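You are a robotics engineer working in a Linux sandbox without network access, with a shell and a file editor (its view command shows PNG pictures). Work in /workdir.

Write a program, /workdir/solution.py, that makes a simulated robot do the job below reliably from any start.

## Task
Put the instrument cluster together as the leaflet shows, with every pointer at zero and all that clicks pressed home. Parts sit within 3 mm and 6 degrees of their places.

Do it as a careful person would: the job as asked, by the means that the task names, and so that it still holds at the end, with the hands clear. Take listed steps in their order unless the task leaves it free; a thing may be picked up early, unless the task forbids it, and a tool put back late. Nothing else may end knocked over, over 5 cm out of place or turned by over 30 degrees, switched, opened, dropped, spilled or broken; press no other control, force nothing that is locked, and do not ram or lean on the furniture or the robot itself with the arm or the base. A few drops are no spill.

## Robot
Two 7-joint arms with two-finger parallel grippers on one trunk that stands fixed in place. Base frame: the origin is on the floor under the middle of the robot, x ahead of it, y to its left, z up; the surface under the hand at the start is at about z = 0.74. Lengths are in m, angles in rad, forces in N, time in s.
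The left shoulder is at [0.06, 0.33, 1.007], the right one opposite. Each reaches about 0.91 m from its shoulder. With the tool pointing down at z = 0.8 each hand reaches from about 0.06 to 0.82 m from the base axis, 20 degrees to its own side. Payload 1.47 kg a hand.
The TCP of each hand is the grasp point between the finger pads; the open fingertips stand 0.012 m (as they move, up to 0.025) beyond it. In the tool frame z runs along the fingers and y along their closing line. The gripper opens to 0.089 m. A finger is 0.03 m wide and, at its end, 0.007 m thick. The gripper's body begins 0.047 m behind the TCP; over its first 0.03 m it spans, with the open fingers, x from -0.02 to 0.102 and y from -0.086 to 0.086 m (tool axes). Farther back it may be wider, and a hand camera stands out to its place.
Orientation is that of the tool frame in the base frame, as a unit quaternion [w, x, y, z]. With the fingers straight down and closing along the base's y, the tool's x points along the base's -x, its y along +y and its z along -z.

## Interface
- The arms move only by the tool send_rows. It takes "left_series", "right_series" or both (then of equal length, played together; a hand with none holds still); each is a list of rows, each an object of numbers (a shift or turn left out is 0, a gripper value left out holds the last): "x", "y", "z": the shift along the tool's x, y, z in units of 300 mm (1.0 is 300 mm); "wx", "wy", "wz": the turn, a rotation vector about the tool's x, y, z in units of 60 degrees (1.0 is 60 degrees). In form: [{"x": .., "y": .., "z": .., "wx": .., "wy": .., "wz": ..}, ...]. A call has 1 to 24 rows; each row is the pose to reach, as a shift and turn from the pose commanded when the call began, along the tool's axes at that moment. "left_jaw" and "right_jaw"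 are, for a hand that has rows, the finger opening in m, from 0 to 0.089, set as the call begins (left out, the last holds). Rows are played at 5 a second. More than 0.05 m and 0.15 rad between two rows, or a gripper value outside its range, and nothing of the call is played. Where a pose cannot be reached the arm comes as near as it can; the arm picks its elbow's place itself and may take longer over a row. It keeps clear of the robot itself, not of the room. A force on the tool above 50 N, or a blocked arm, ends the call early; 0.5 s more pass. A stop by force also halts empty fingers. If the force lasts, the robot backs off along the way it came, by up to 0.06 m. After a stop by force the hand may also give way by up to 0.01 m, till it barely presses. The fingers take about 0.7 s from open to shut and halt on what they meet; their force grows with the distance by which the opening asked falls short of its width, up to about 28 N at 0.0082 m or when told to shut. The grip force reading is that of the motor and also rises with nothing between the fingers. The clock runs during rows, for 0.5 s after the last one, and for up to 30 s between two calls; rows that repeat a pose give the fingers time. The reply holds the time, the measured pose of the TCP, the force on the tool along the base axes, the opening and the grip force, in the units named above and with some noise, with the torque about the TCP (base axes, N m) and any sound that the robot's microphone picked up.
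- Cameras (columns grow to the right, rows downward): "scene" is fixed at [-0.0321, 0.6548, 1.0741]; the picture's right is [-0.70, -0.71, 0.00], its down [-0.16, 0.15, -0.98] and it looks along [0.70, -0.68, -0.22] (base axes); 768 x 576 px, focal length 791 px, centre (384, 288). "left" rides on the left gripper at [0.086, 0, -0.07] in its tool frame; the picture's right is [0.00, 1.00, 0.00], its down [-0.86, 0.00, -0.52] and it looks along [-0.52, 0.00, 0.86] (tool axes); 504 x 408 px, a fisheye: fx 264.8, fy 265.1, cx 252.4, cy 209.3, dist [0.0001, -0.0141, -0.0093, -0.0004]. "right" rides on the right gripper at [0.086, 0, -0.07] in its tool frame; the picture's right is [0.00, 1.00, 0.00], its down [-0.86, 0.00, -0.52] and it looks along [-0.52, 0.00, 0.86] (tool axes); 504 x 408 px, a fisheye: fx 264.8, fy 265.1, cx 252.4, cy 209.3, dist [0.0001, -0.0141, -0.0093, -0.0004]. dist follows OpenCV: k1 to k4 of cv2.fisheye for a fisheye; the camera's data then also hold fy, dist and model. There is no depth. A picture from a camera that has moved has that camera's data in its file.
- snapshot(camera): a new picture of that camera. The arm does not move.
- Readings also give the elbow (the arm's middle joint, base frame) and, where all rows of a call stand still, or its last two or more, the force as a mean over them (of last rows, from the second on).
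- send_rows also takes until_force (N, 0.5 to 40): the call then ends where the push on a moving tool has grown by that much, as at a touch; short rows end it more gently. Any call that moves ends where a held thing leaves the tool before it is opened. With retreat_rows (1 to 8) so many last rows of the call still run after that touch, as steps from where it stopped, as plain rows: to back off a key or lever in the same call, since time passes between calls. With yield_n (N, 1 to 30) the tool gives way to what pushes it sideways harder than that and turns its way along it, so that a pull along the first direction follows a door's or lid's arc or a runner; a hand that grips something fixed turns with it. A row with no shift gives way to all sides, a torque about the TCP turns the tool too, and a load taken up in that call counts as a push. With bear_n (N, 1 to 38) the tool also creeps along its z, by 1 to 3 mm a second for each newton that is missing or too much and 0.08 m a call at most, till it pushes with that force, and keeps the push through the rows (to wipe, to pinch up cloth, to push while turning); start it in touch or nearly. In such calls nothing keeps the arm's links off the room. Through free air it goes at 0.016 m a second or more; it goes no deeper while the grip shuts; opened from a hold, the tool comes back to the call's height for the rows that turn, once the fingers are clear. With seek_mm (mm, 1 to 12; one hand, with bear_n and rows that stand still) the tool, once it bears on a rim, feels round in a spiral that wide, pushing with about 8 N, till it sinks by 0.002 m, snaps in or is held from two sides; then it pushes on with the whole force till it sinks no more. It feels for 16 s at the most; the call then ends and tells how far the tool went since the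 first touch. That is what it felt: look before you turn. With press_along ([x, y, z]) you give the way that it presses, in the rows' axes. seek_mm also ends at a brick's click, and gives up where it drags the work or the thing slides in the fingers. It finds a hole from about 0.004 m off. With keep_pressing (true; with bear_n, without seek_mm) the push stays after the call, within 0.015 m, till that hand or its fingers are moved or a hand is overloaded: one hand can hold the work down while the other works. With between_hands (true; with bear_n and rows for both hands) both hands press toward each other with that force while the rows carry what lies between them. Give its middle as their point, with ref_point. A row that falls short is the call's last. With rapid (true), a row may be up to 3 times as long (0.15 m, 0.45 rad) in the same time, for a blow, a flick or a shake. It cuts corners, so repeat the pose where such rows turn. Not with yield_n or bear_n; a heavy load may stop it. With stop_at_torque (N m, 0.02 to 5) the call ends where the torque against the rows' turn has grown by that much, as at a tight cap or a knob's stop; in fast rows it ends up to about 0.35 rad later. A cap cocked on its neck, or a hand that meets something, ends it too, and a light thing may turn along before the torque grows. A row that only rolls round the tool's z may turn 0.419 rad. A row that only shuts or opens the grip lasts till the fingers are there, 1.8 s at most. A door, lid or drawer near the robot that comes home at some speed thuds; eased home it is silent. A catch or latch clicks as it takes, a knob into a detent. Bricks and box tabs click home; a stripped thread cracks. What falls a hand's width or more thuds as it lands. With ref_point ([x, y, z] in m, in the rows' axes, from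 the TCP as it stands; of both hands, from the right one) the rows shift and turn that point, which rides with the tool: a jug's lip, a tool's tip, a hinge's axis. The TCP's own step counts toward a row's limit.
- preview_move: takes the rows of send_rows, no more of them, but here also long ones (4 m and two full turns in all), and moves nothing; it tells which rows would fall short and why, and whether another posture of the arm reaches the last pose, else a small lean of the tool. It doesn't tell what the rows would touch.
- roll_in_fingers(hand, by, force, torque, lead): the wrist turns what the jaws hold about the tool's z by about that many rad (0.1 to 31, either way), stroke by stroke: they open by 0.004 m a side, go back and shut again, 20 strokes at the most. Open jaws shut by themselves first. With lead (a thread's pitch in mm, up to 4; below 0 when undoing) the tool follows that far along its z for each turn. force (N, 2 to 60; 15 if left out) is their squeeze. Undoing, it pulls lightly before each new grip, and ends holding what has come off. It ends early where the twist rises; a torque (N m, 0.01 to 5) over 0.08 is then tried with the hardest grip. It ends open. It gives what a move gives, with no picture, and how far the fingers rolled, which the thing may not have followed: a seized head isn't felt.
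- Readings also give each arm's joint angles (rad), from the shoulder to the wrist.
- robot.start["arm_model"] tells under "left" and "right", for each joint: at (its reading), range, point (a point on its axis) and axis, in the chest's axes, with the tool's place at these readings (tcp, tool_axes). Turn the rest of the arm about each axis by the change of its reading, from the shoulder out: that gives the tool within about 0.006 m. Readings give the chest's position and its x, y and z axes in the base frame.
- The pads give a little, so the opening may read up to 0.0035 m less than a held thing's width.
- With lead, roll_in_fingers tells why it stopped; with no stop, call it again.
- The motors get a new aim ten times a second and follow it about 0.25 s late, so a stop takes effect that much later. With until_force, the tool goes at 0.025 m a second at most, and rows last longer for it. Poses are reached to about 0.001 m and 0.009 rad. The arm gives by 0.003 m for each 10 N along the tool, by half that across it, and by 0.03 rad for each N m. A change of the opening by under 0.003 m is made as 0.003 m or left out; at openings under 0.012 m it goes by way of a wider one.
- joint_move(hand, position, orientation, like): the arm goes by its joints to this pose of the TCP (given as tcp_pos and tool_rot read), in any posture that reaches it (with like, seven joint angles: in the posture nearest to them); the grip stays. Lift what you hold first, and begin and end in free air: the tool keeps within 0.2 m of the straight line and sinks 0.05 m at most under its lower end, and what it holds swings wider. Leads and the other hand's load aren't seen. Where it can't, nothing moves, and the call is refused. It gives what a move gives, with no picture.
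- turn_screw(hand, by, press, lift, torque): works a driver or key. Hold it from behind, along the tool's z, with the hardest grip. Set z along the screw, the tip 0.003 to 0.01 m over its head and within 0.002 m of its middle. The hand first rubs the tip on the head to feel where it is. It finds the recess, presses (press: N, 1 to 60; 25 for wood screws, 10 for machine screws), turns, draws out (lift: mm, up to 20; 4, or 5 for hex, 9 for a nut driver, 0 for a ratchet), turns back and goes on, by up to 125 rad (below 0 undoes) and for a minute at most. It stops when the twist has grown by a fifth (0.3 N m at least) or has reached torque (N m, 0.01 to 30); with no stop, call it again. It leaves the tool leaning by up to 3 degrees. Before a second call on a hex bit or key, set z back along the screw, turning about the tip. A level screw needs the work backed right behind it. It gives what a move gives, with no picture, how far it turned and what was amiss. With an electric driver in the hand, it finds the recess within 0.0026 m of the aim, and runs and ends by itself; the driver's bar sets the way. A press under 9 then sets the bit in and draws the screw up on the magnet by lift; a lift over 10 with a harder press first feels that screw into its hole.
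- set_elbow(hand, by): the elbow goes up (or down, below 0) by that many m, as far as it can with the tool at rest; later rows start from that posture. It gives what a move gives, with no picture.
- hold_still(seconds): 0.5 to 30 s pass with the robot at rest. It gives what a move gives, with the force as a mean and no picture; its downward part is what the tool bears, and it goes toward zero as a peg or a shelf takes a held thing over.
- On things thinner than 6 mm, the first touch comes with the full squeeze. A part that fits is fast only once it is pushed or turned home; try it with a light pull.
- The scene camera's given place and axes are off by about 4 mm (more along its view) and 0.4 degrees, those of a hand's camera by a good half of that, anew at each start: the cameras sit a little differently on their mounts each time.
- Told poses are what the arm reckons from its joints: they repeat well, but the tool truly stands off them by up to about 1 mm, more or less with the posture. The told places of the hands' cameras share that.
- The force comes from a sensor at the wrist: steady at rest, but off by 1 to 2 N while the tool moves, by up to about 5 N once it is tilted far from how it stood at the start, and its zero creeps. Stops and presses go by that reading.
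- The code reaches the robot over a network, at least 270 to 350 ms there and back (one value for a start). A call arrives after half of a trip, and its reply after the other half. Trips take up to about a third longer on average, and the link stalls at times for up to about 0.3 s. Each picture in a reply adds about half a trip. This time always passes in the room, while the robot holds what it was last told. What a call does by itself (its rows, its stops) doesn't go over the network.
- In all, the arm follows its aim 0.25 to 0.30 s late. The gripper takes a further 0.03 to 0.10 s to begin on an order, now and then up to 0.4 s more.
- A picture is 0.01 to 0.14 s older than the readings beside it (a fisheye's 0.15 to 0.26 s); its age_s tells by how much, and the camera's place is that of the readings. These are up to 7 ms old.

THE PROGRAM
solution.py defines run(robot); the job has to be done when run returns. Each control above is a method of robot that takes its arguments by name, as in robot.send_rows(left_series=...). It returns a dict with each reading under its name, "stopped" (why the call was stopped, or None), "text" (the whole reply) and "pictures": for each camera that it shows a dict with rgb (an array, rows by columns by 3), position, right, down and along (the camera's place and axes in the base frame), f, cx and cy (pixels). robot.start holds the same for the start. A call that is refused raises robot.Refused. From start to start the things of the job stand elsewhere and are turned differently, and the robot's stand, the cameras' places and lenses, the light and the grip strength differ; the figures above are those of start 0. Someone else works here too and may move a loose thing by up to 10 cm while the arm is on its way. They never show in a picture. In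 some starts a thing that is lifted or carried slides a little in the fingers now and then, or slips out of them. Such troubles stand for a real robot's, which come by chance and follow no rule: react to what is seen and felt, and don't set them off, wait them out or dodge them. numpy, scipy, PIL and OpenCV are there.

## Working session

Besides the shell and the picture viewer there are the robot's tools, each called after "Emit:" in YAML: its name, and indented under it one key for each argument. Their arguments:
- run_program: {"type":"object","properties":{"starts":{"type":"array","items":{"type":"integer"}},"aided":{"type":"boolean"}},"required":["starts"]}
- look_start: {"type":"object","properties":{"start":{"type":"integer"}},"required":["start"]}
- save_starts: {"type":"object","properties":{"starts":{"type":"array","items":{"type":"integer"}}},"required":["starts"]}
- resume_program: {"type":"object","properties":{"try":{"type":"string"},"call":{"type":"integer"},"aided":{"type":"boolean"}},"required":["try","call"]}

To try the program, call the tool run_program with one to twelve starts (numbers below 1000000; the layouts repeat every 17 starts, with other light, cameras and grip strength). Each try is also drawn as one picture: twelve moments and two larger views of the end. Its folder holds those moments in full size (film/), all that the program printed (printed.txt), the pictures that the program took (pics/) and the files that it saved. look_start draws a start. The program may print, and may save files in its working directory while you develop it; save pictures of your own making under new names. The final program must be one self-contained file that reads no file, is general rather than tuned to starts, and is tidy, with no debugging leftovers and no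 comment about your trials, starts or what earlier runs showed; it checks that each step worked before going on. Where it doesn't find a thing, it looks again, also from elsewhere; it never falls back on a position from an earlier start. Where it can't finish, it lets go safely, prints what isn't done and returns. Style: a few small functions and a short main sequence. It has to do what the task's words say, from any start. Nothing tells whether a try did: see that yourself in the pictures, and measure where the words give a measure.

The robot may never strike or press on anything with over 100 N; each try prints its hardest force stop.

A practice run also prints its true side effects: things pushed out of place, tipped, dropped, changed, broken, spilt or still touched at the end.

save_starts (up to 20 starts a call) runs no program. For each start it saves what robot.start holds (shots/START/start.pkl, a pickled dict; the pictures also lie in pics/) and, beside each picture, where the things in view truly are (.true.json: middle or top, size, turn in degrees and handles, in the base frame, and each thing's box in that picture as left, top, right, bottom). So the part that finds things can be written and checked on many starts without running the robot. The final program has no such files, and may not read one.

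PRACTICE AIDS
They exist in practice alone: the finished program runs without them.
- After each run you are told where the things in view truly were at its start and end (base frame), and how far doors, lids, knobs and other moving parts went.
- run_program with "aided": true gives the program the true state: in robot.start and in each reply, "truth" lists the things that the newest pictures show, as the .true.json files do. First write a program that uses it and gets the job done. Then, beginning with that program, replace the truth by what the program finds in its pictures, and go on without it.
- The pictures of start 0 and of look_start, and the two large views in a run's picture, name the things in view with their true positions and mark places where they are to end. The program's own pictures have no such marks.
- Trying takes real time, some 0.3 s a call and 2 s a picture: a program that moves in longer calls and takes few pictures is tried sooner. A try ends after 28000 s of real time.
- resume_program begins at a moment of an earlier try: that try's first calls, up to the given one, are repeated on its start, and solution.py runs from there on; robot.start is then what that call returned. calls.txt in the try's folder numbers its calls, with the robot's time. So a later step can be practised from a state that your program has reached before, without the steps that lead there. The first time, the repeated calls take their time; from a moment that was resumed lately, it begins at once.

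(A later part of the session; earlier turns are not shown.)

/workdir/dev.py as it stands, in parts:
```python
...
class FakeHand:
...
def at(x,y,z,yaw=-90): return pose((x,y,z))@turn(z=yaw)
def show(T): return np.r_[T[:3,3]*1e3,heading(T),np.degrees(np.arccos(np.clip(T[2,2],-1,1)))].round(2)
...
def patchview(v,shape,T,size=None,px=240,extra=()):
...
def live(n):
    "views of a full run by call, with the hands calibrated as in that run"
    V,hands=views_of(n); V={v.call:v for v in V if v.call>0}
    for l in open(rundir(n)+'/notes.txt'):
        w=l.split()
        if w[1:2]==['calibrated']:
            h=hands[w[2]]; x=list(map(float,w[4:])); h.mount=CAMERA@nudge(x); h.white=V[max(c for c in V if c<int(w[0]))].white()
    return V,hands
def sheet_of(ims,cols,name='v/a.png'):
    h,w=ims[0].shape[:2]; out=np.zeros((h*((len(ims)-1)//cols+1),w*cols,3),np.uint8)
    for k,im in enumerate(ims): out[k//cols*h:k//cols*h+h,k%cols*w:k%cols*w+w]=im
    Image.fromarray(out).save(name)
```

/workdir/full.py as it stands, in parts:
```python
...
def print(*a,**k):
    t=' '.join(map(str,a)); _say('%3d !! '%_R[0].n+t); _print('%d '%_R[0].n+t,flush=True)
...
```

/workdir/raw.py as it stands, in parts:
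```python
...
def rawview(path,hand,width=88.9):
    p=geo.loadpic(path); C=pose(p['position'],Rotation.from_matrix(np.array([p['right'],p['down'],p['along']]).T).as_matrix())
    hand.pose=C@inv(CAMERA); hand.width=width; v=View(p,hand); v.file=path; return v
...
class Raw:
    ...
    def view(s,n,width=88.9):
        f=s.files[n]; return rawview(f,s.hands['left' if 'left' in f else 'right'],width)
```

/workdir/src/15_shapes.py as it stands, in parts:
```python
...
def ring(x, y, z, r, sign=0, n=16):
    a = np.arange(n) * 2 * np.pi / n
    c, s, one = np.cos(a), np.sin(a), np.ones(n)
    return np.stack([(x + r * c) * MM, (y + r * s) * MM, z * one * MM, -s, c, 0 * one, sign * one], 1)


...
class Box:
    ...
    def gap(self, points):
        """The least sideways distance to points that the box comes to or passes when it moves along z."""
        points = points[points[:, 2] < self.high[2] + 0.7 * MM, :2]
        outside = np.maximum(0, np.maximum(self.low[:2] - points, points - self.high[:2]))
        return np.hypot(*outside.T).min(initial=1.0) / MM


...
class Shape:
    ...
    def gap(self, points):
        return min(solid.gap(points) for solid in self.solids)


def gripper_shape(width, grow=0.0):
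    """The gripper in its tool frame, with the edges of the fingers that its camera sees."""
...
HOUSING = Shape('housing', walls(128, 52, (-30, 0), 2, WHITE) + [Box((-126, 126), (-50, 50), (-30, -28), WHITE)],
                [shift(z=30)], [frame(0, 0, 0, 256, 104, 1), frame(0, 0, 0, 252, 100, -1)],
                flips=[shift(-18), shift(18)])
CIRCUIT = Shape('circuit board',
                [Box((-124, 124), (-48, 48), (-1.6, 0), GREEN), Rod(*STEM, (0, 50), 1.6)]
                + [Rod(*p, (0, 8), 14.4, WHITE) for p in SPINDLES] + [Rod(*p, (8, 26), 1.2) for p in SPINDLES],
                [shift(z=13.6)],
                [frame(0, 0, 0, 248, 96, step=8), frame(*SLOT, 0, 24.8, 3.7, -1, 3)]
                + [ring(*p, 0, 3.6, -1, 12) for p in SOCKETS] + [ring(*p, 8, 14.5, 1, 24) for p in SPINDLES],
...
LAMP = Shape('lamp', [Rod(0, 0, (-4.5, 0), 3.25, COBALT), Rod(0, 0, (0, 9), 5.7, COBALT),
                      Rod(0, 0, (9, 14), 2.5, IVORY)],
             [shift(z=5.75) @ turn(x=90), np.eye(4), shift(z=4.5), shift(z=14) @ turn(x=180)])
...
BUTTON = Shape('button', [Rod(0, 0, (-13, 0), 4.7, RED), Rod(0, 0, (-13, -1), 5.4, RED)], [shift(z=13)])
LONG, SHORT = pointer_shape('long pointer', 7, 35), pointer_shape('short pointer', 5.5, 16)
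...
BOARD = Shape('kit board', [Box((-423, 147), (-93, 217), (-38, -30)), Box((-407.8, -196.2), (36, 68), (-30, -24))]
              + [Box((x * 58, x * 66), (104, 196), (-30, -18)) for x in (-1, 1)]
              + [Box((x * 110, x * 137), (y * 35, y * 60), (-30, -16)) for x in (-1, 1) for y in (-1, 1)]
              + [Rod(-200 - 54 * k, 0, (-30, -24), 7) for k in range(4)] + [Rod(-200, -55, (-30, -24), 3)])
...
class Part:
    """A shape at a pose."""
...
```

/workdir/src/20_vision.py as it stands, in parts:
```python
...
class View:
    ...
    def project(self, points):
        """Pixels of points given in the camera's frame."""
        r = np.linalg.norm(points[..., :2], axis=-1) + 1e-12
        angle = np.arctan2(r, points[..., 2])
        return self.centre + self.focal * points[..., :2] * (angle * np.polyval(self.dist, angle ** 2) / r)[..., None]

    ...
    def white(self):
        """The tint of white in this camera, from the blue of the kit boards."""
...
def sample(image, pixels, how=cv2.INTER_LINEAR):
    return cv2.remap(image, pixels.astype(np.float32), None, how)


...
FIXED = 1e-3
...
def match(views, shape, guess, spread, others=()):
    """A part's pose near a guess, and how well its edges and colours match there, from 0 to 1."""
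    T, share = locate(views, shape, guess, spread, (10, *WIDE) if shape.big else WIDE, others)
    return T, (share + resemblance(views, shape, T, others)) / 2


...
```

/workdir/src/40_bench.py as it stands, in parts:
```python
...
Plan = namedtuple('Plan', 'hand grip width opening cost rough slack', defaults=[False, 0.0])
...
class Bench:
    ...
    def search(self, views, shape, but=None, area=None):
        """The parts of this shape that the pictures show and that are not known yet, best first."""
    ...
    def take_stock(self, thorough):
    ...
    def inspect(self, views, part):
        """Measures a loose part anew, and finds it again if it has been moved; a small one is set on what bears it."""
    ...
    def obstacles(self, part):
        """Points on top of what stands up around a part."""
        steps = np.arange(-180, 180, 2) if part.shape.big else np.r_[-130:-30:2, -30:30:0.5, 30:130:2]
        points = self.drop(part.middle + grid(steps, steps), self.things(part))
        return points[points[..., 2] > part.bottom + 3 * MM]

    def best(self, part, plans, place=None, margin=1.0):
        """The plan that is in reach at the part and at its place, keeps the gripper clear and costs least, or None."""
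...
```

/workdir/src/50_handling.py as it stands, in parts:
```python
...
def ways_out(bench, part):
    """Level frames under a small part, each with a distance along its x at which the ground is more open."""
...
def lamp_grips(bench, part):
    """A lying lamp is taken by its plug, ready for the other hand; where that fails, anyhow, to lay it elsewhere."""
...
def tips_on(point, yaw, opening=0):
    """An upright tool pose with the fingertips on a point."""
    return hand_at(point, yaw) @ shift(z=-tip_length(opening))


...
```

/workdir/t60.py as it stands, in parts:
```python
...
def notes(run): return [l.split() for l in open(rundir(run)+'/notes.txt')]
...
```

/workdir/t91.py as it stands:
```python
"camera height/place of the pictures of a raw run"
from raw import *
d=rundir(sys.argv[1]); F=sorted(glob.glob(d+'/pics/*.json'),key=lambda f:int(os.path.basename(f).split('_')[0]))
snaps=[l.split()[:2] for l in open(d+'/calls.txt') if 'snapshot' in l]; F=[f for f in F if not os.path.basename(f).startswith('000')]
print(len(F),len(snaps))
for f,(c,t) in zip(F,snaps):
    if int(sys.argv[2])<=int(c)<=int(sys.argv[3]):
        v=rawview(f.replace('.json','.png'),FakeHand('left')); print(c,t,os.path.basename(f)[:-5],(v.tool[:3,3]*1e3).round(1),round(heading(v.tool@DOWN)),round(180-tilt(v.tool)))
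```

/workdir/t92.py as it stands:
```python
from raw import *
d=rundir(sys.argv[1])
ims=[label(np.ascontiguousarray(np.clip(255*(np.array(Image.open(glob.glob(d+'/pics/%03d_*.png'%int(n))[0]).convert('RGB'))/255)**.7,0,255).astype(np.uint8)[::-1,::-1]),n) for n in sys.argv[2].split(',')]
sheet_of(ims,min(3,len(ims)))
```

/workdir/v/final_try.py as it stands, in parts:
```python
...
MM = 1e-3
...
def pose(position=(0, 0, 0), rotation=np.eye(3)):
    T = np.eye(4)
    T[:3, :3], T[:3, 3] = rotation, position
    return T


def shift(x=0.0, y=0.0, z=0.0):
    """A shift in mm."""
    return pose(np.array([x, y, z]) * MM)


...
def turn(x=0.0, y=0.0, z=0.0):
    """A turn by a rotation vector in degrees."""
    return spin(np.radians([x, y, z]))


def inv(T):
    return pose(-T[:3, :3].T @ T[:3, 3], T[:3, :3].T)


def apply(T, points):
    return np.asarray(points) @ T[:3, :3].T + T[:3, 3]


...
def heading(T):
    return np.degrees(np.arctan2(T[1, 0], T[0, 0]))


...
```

View /workdir/v/a.png

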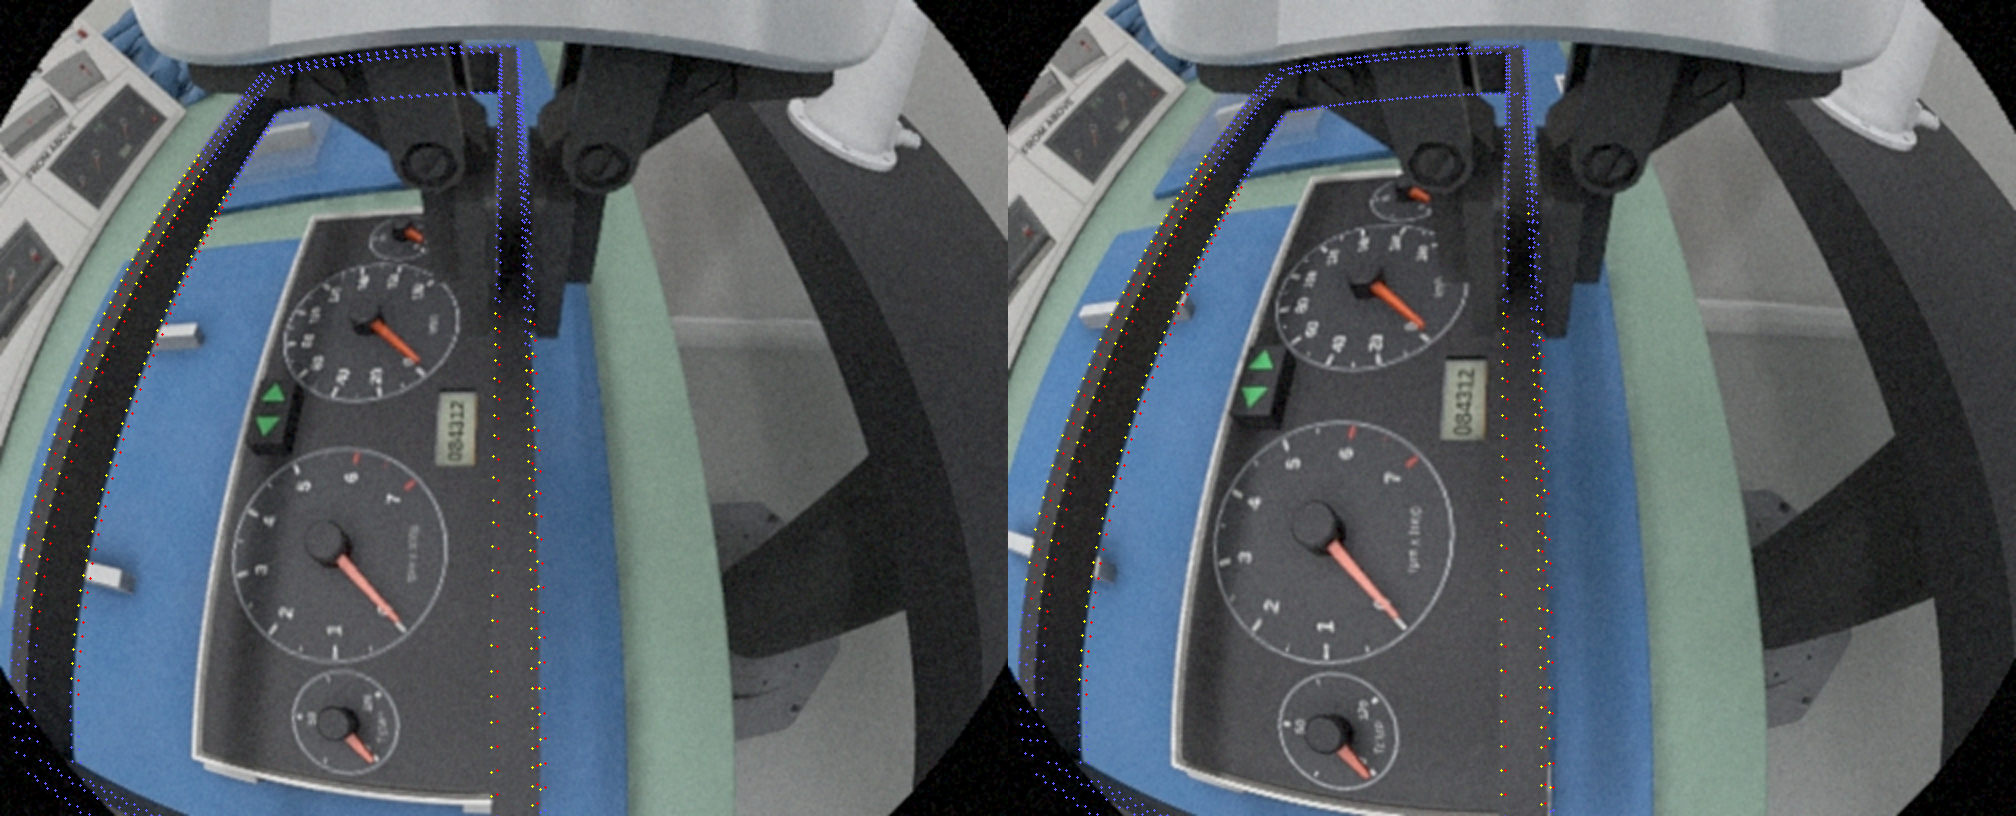

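```bash
cd /workdir && python3 t92.py 35:94 216,218,220,478,481,604;  python3 t91.py 35:102 90 520 | awk '{printf "%s; ", $0} END {print ""}' | sed 's/  */ /g; s/_left/L/g; s/_right/R/g; s/\.[0-9]* / /g; s/\.[0-9]*\]/]/g'
```

```text
138 138; 96 186 119L [547 429 850] 107 0; 98 189 121L [470 407 849] 107 0; 100 194 123L [529 352 803] 107 0; 112 215 137R [567 52 916] 90 30; 114 218 139R [497 52 915] 90 30; 126 243 153R [473 -79 832] 0 0; 143 273 172L [615 36 849] -10 0; 145 275 175L [629 113 849] -10 0; 147 279 177L [552 86 803 ] -9 0; 161 304 192R [567 55 912] 90 30; 163 307 195R [497 55 913 ] 90 30; 175 328 208R [522 -63 827] -140 0; 192 361 227L [680 316 850] 171 0; 194 364 229L [667 238 850] 171 0; 196 368 231L [744 267 794] 170 0; 211 397 247L [353 191 850] 180 0; 213 400 249L [354 112 850] 180 0; 215 403 252L [422 152 802] -177 0; 217 406 254L [350 188 850] -177 0; 219 409 256L [354 108 850] -177 0; 221 416 258L [410 122 802] -167 0; 235 444 274R [566 56 912] 90 30; 237 447 276R [496 57 911] 90 30; 249 467 289R [521 -95 826] 140 0; 266 503 308L [666 194 848] -180 0; 268 505 310L [667 114 850] 180 0; 272 514 314L [614 245 879] 180 10; 274 517 316L [613 164 880] 180 10; 278 522 320L [687 204 824] 180 10; 293 558 337L [666 193 850] -180 0; 295 560 339L [667 113 850] -180 0; 301 578 345R [ 392 -400 944] 180 20; 305 584 349R [ 622 -400 945 ] -180 20; 311 593 356L [415 279 894] -180 20; 315 599 360L [544 279 895] -180 20; 319 603 364L [675 279 894] -180 20; 323 609 368L [645 28 896] -180 20; 327 614 372L [416 29 894] -180 20; 331 650 377L [668 241 849] -180 0; 333 653 379L [668 161 850] -180 0; 335 658 381L [738 201 795] -180 0; 350 690 397L [408 122 850] -180 0; 352 692 399L [408 41 850] 180 0; 354 696 401L [478 81 803] -176 0; 368 723 417R [566 56 912] 89 30; 370 726 419R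 [497 55 912 ] 90 30; 382 750 431R [478 -4 828 ] -30 0; 399 786 449L [667 193 849] -180 0; 401 788 451L [666 114 850] -180 0; 411 812 462L [679 196 849] 170 0; 413 814 464L [666 118 849] 170 0; 417 829 468L [711 249 850] -180 10; 419 832 470L [710 166 850] -180 10; 421 835 472L [775 207 815] -180 10; 436 864 488L [751 220 850] 62 0; 438 866 490L [743 249 849] 62 0; 440 870 492L [747 167 794] 60 0; 454 896 507R [566 57 912] 90 30; 456 898 509R [496 57 912] 90 30; 468 920 521R [ 476 -151 828] 60 0; 485 952 539L [ 602 -114 876] 0 0; 487 955 541L [608 -39 876] 0 0; 491 963 545L [524 162 867] 180 0; 493 966 547L [525 82 866] 180 0; 495 969 549L [594 122 821] 180 0; 502 980 556L [594 122 875] 180 0; 505 986 560L [539 -79 852] 0 1; 507 989 562L [539 -80 845] 0 1; 516 1008 571L [432 -40 877] 180 0; 518 1010 573L [ 432 -120 878] 180 0; 
```

View /workdir/v/a.png

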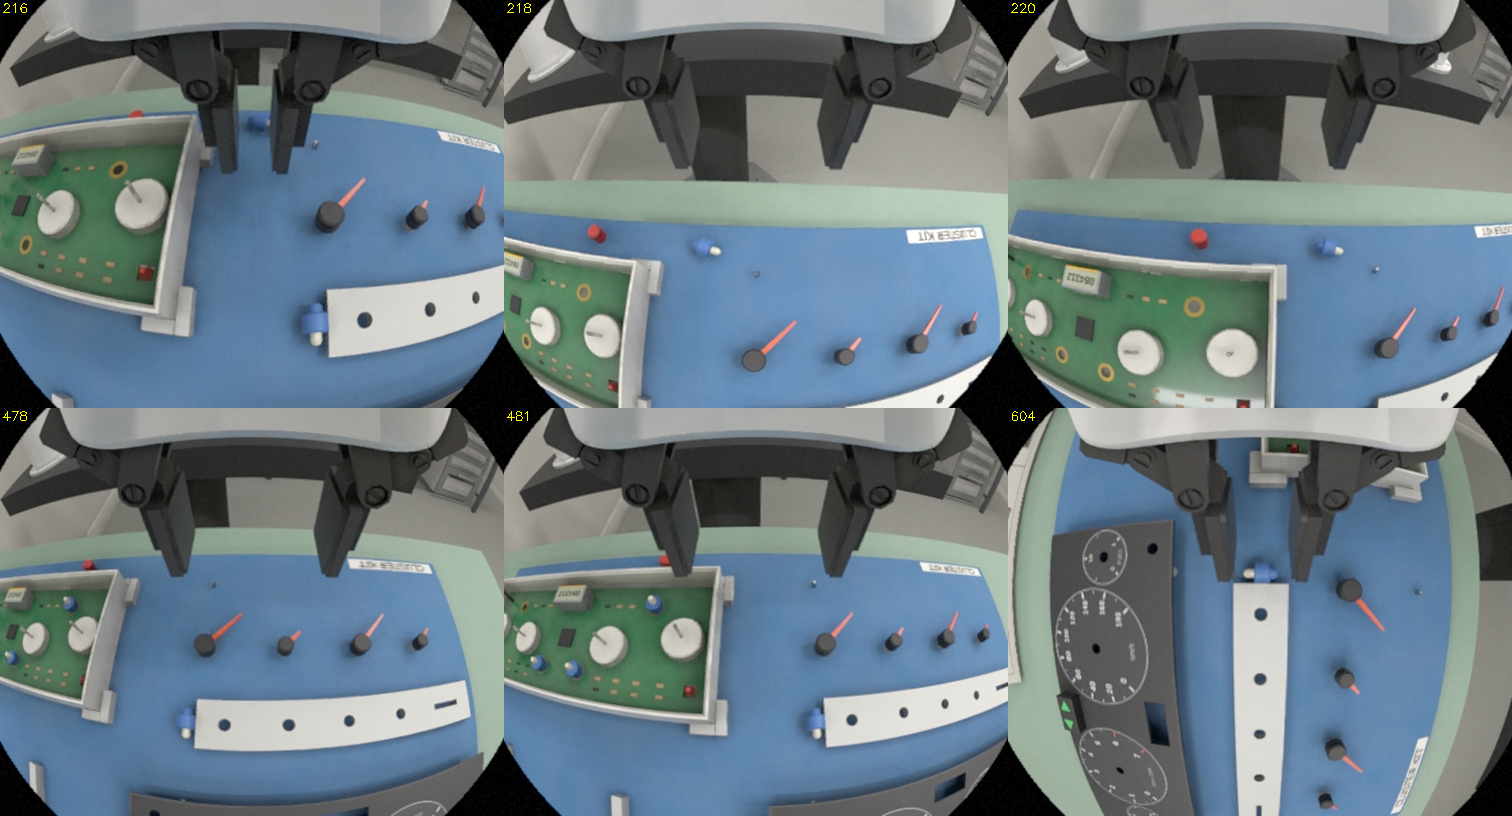

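```bash
cd /workdir && cat > t94.py <<'EOF'
from raw import *
H=at(.503,-.08,.778); R=Raw('35:94',H); B=R.B; H=R.hands['right'].housing; B.level=R.hands['right'].level; B.fixed=[Part(HOUSING,H),Part(BOARD,H),Part(CIRCUIT,H@shift(z=-20.5))]
S=[R.view(n) for n in (489,493,499,503,508,512,516)]; B.views=S; B.take_stock(False)
for p in B.loose: print(p.shape.name,show(p.pose))
p=[p for p in B.loose if p.shape is LAMP][0]
print('survey',B.best(p,lamp_grips(B,p)))
B.inspect([R.view(n,60) for n in (521,523)],p); print(show(p.pose),p.bottom,B.level,R.hands['left'].level)
pl=B.best(p,lamp_grips(B,p)); print(pl)
W=ways_out(B,p); print([(round(heading(w)),d) for w,d in W])
for way, distance in W[:8]:
        part=p; bench=B
        into, rear = inv(part.pose) @ way, apply(inv(way) @ part.pose, part.shape.hull)[:, 0].min() / MM - 3
        plans = [Plan(hand, into @ shift(rear - half, 0, height) @ tips_on((0, 0, 0), yaw), 0, 0, height / 3 - half / 3)
                 for hand in bench.hands for height in ([9] if part.inverted else [2, 7, 9])
                 for yaw, half in ((0, 15.5), (180, 15.5), (90, 7), (270, 7))]
        push = way @ shift(distance + 5) @ inv(way)
        plan = bench.best(part, plans, push @ part.pose)
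        print(round(heading(way)),distance,plan and (plan.cost,gripper_shape(0).gap(apply(inv(push @ part.pose @ plan.grip), bench.obstacles(part)))))
EOF
OMP_NUM_THREADS=1 python3 t94.py
```

```text
dial plate [653.22 203.97 766.65 -90.14   0.35]
hood [ 478.7  -437.19  769.46   98.57    0.27]
lens [ 653.97 -406.27  766.29  -93.73    0.  ]
lamp [550.26 112.91 753.28  98.13  90.  ]
lamp [472.79  -3.77 752.16   0.     0.  ]
long pointer [503.25 227.56 763.64 133.98   0.  ]
long pointer [502.72 119.56 763.73 134.03   0.  ]
short pointer [503.81 281.61 763.29 136.31   0.  ]
short pointer [503.09 172.72 763.62 131.57   0.  ]
button [426.36  -4.58 760.54   0.     0.  ]
display [469.48 -74.05 747.81 -89.23   0.  ]
survey None
[549.86 114.45 748.14  88.38  90.  ] 0.7424367312318702 0.7476427028600187 0.7482320784038836
None
[]
```

```bash
cd /workdir && cp -r src old/src_035 && cat > t95.py <<'EOF'
from raw import *
W=[]
for d in sorted(glob.glob('runs/0[23][0-9]_*')):
    if int(d[5:8])<28: continue
    for c in('left','right'):
        F=sorted(f for f in glob.glob(d+'/pics/*%s.png'%c) if '/000' not in f)
        if F:
            w=rawview(F[0],FakeHand(c)).white()
            if w is not None: W.append((w[2],w[0],w[1],d[5:],c))
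W.sort(); a=np.array([w[:3] for w in W]); print(len(W),np.percentile(a,[0,2,10,50,90,98,100],axis=0)); print([(round(float(w[0]),2),w[3],w[4]) for w in W[:4]+W[-8:]])
EOF
OMP_NUM_THREADS=1 python3 t95.py; cat t87.py; grep -h "inspect" runs/03[34]_*/notes.txt | awk '{n=$3; q=$4; if ($4=="pointer"||$4=="board"||$4=="plate") {q=$5}; print n, q}' | python3 -c "
import sys,collections,numpy as np
D=collections.defaultdict(list)
for l in sys.stdin: n,q=l.split(); D[n].append(float(q))
for n,v in D.items(): print(n,len(v),np.percentile(v,[0,5,25,50,100]).round(2))"
```

```text
180 [[ 4.838 -0.068 -0.143]
 [ 4.89  -0.051 -0.127]
 [ 4.965 -0.02  -0.095]
 [ 5.109  0.028 -0.049]
 [ 5.267  0.072  0.001]
 [ 5.36   0.089  0.024]
 [ 5.628  0.138  0.045]]
[(4.84, '031_start54', 'left'), (4.86, '034_start74', 'left'), (4.88, '033_start60', 'left'), (4.88, '032_start1', 'left'), (5.32, '034_start67', 'left'), (5.33, '032_start8', 'right'), (5.33, '028_start10', 'right'), (5.34, '029_start28', 'right'), (5.38, '028_start15', 'left'), (5.4, '033_start61', 'right'), (5.41, '035_start87', 'left'), (5.63, '035_start79', 'right')]
from dev import *
import itertools
def first(d):
    f=open(d+'/log.pkl','rb'); hands={c:FakeHand(c) for c in('left','right')}; V=[]; H=None
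    while len(V)<5:
        i,name,kw,r=pickle.load(f)
        for t in r.get('truth') or []:
            if 'housing' in t['name']: H=truepose(t,HOUSING)
        for c in hands:
            if c+'_grip_width' in r: hands[c].pose=toldpose(r,c); hands[c].width=r[c+'_grip_width']*1e3
            if i and c in r['pictures']:
                p=dict(r['pictures'][c]); p['rgb']=np.array(Image.open(d+'/lp/'+p['key']).convert('RGB')); v=View(p,hands[c]); v.side=c; V.append(v)
    return V,hands,H
if __name__=='__main__':
  for d in sorted(glob.glob(sys.argv[1])):
    V,hands,H=first(d); s=d[5:].replace('start','')
    for W in (V[:1],V[1:3],V[3:5]):
        h=W[0].hand; h.white=W[0].white(); calibrate(h,W[:1],[])
        R=[match(W,HOUSING,H@shift(x,2),(6,6,2,.01,.01,4)) for x in (-50,-37,-24,-12,-7,7,12,24,37,50)]
        e=[abs(off(H,T)[0]) for T,q in R]; good=[q for (T,q),x in zip(R,e) if x<3.5]; bad=[q for (T,q),x in zip(R,e) if x>=3.5]
        s+=' | %.2f %+.2f %s'%(max(good,default=0),max(good,default=0)-max(bad,default=0),''.join('o' if x<3.5 else '.' for x in e))
    print(s,flush=True)
circuit 27 [0.74 0.8  0.83 0.84 0.86]
display 29 [0.59 0.62 0.71 0.74 0.79]
lamp 171 [0.02 0.36 0.74 0.77 0.84]
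dial 29 [0.74 0.76 0.87 0.89 0.94]
long 46 [0.79 0.81 0.83 0.84 0.87]
short 47 [0.75 0.77 0.8  0.82 0.85]
hood 23 [0.73 0.77 0.82 0.83 0.89]
lens 24 [0.51 0.53 0.55 0.58 0.65]
button 25 [0.82 0.83 0.87 0.89 0.94]
```

```bash
cd /workdir && cat > t96.py <<'EOF'
from raw import *
def contrast(view,shape,T,foot):
    C,radius=inv(view.camera)@T,shape.solids[0].r/MM; z=shape.hull[:,2].min()/MM*foot
    red=view.tint[...,0]+view.tint[...,2]
    m,r=(np.median(sample(red,view.project(apply(C,ring(0,0,z,r)[None,:,:3])))) for r in (0.8,0.78*radius))
    return r-m
SH={'long':LONG,'short':SHORT,'button':BUTTON}
if __name__=='__main__':
  D={k:[] for k in SH}
  for d in sorted(glob.glob('runs/03[134]_*')):
    run='%d:%s'%(int(d[5:8]),d.split('start')[1]); V,hands=live(run); last=None
    for l in open(d+'/notes.txt'):
        w=l.replace(' pointer','').split()
        if len(w)>3 and w[2] in SH:
            if w[1]=='inspect': last=pose(np.array(list(map(float,w[4:7])))*MM)@turn(z=float(w[7]))
            if w[1]=='still':
                v=V[int(w[0])]; T,q=match([v],SH[w[2]],last,(1,1,.2,FIXED,FIXED,2)); D[w[2]].append(contrast(v,SH[w[2]],T,False))
  for k,v in D.items(): print(k,len(v),np.percentile(v,[0,5,50,95,100]))
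  R=Raw('35:72',at(.553,.02,.778)); R.B.fixed=[]; ims=[]
  for n,P in ((696,(.5445,.1874)),(854,(.5546,.1863))):
    v=R.view(n,18); p=R.B.search([v],SHORT,area=([*P,.748],40))[0]; print(show(p.pose),contrast(v,SHORT,p.pose,False)); ims.append(patchview(v,SHORT,p.pose@shift(z=100),16,400))
  v=R.view(1024,18); ims.append(patchview(v,SHORT,pose((.494,.249,.76)),16,400))
  sheet_of(ims,3)
EOF
OMP_NUM_THREADS=1 python3 t96.py
```

```text
long 66 [-0.126 -0.116 -0.073 -0.037 -0.018]
short 67 [-0.31  -0.259 -0.182 -0.08  -0.033]
button 37 [-0.121 -0.096 -0.049  0.008  0.249]
[544.04 187.37 757.97  -6.09   0.  ] 1.3797512
[ 554.57  186.48  757.93 -133.57    0.  ] 1.0541258
```

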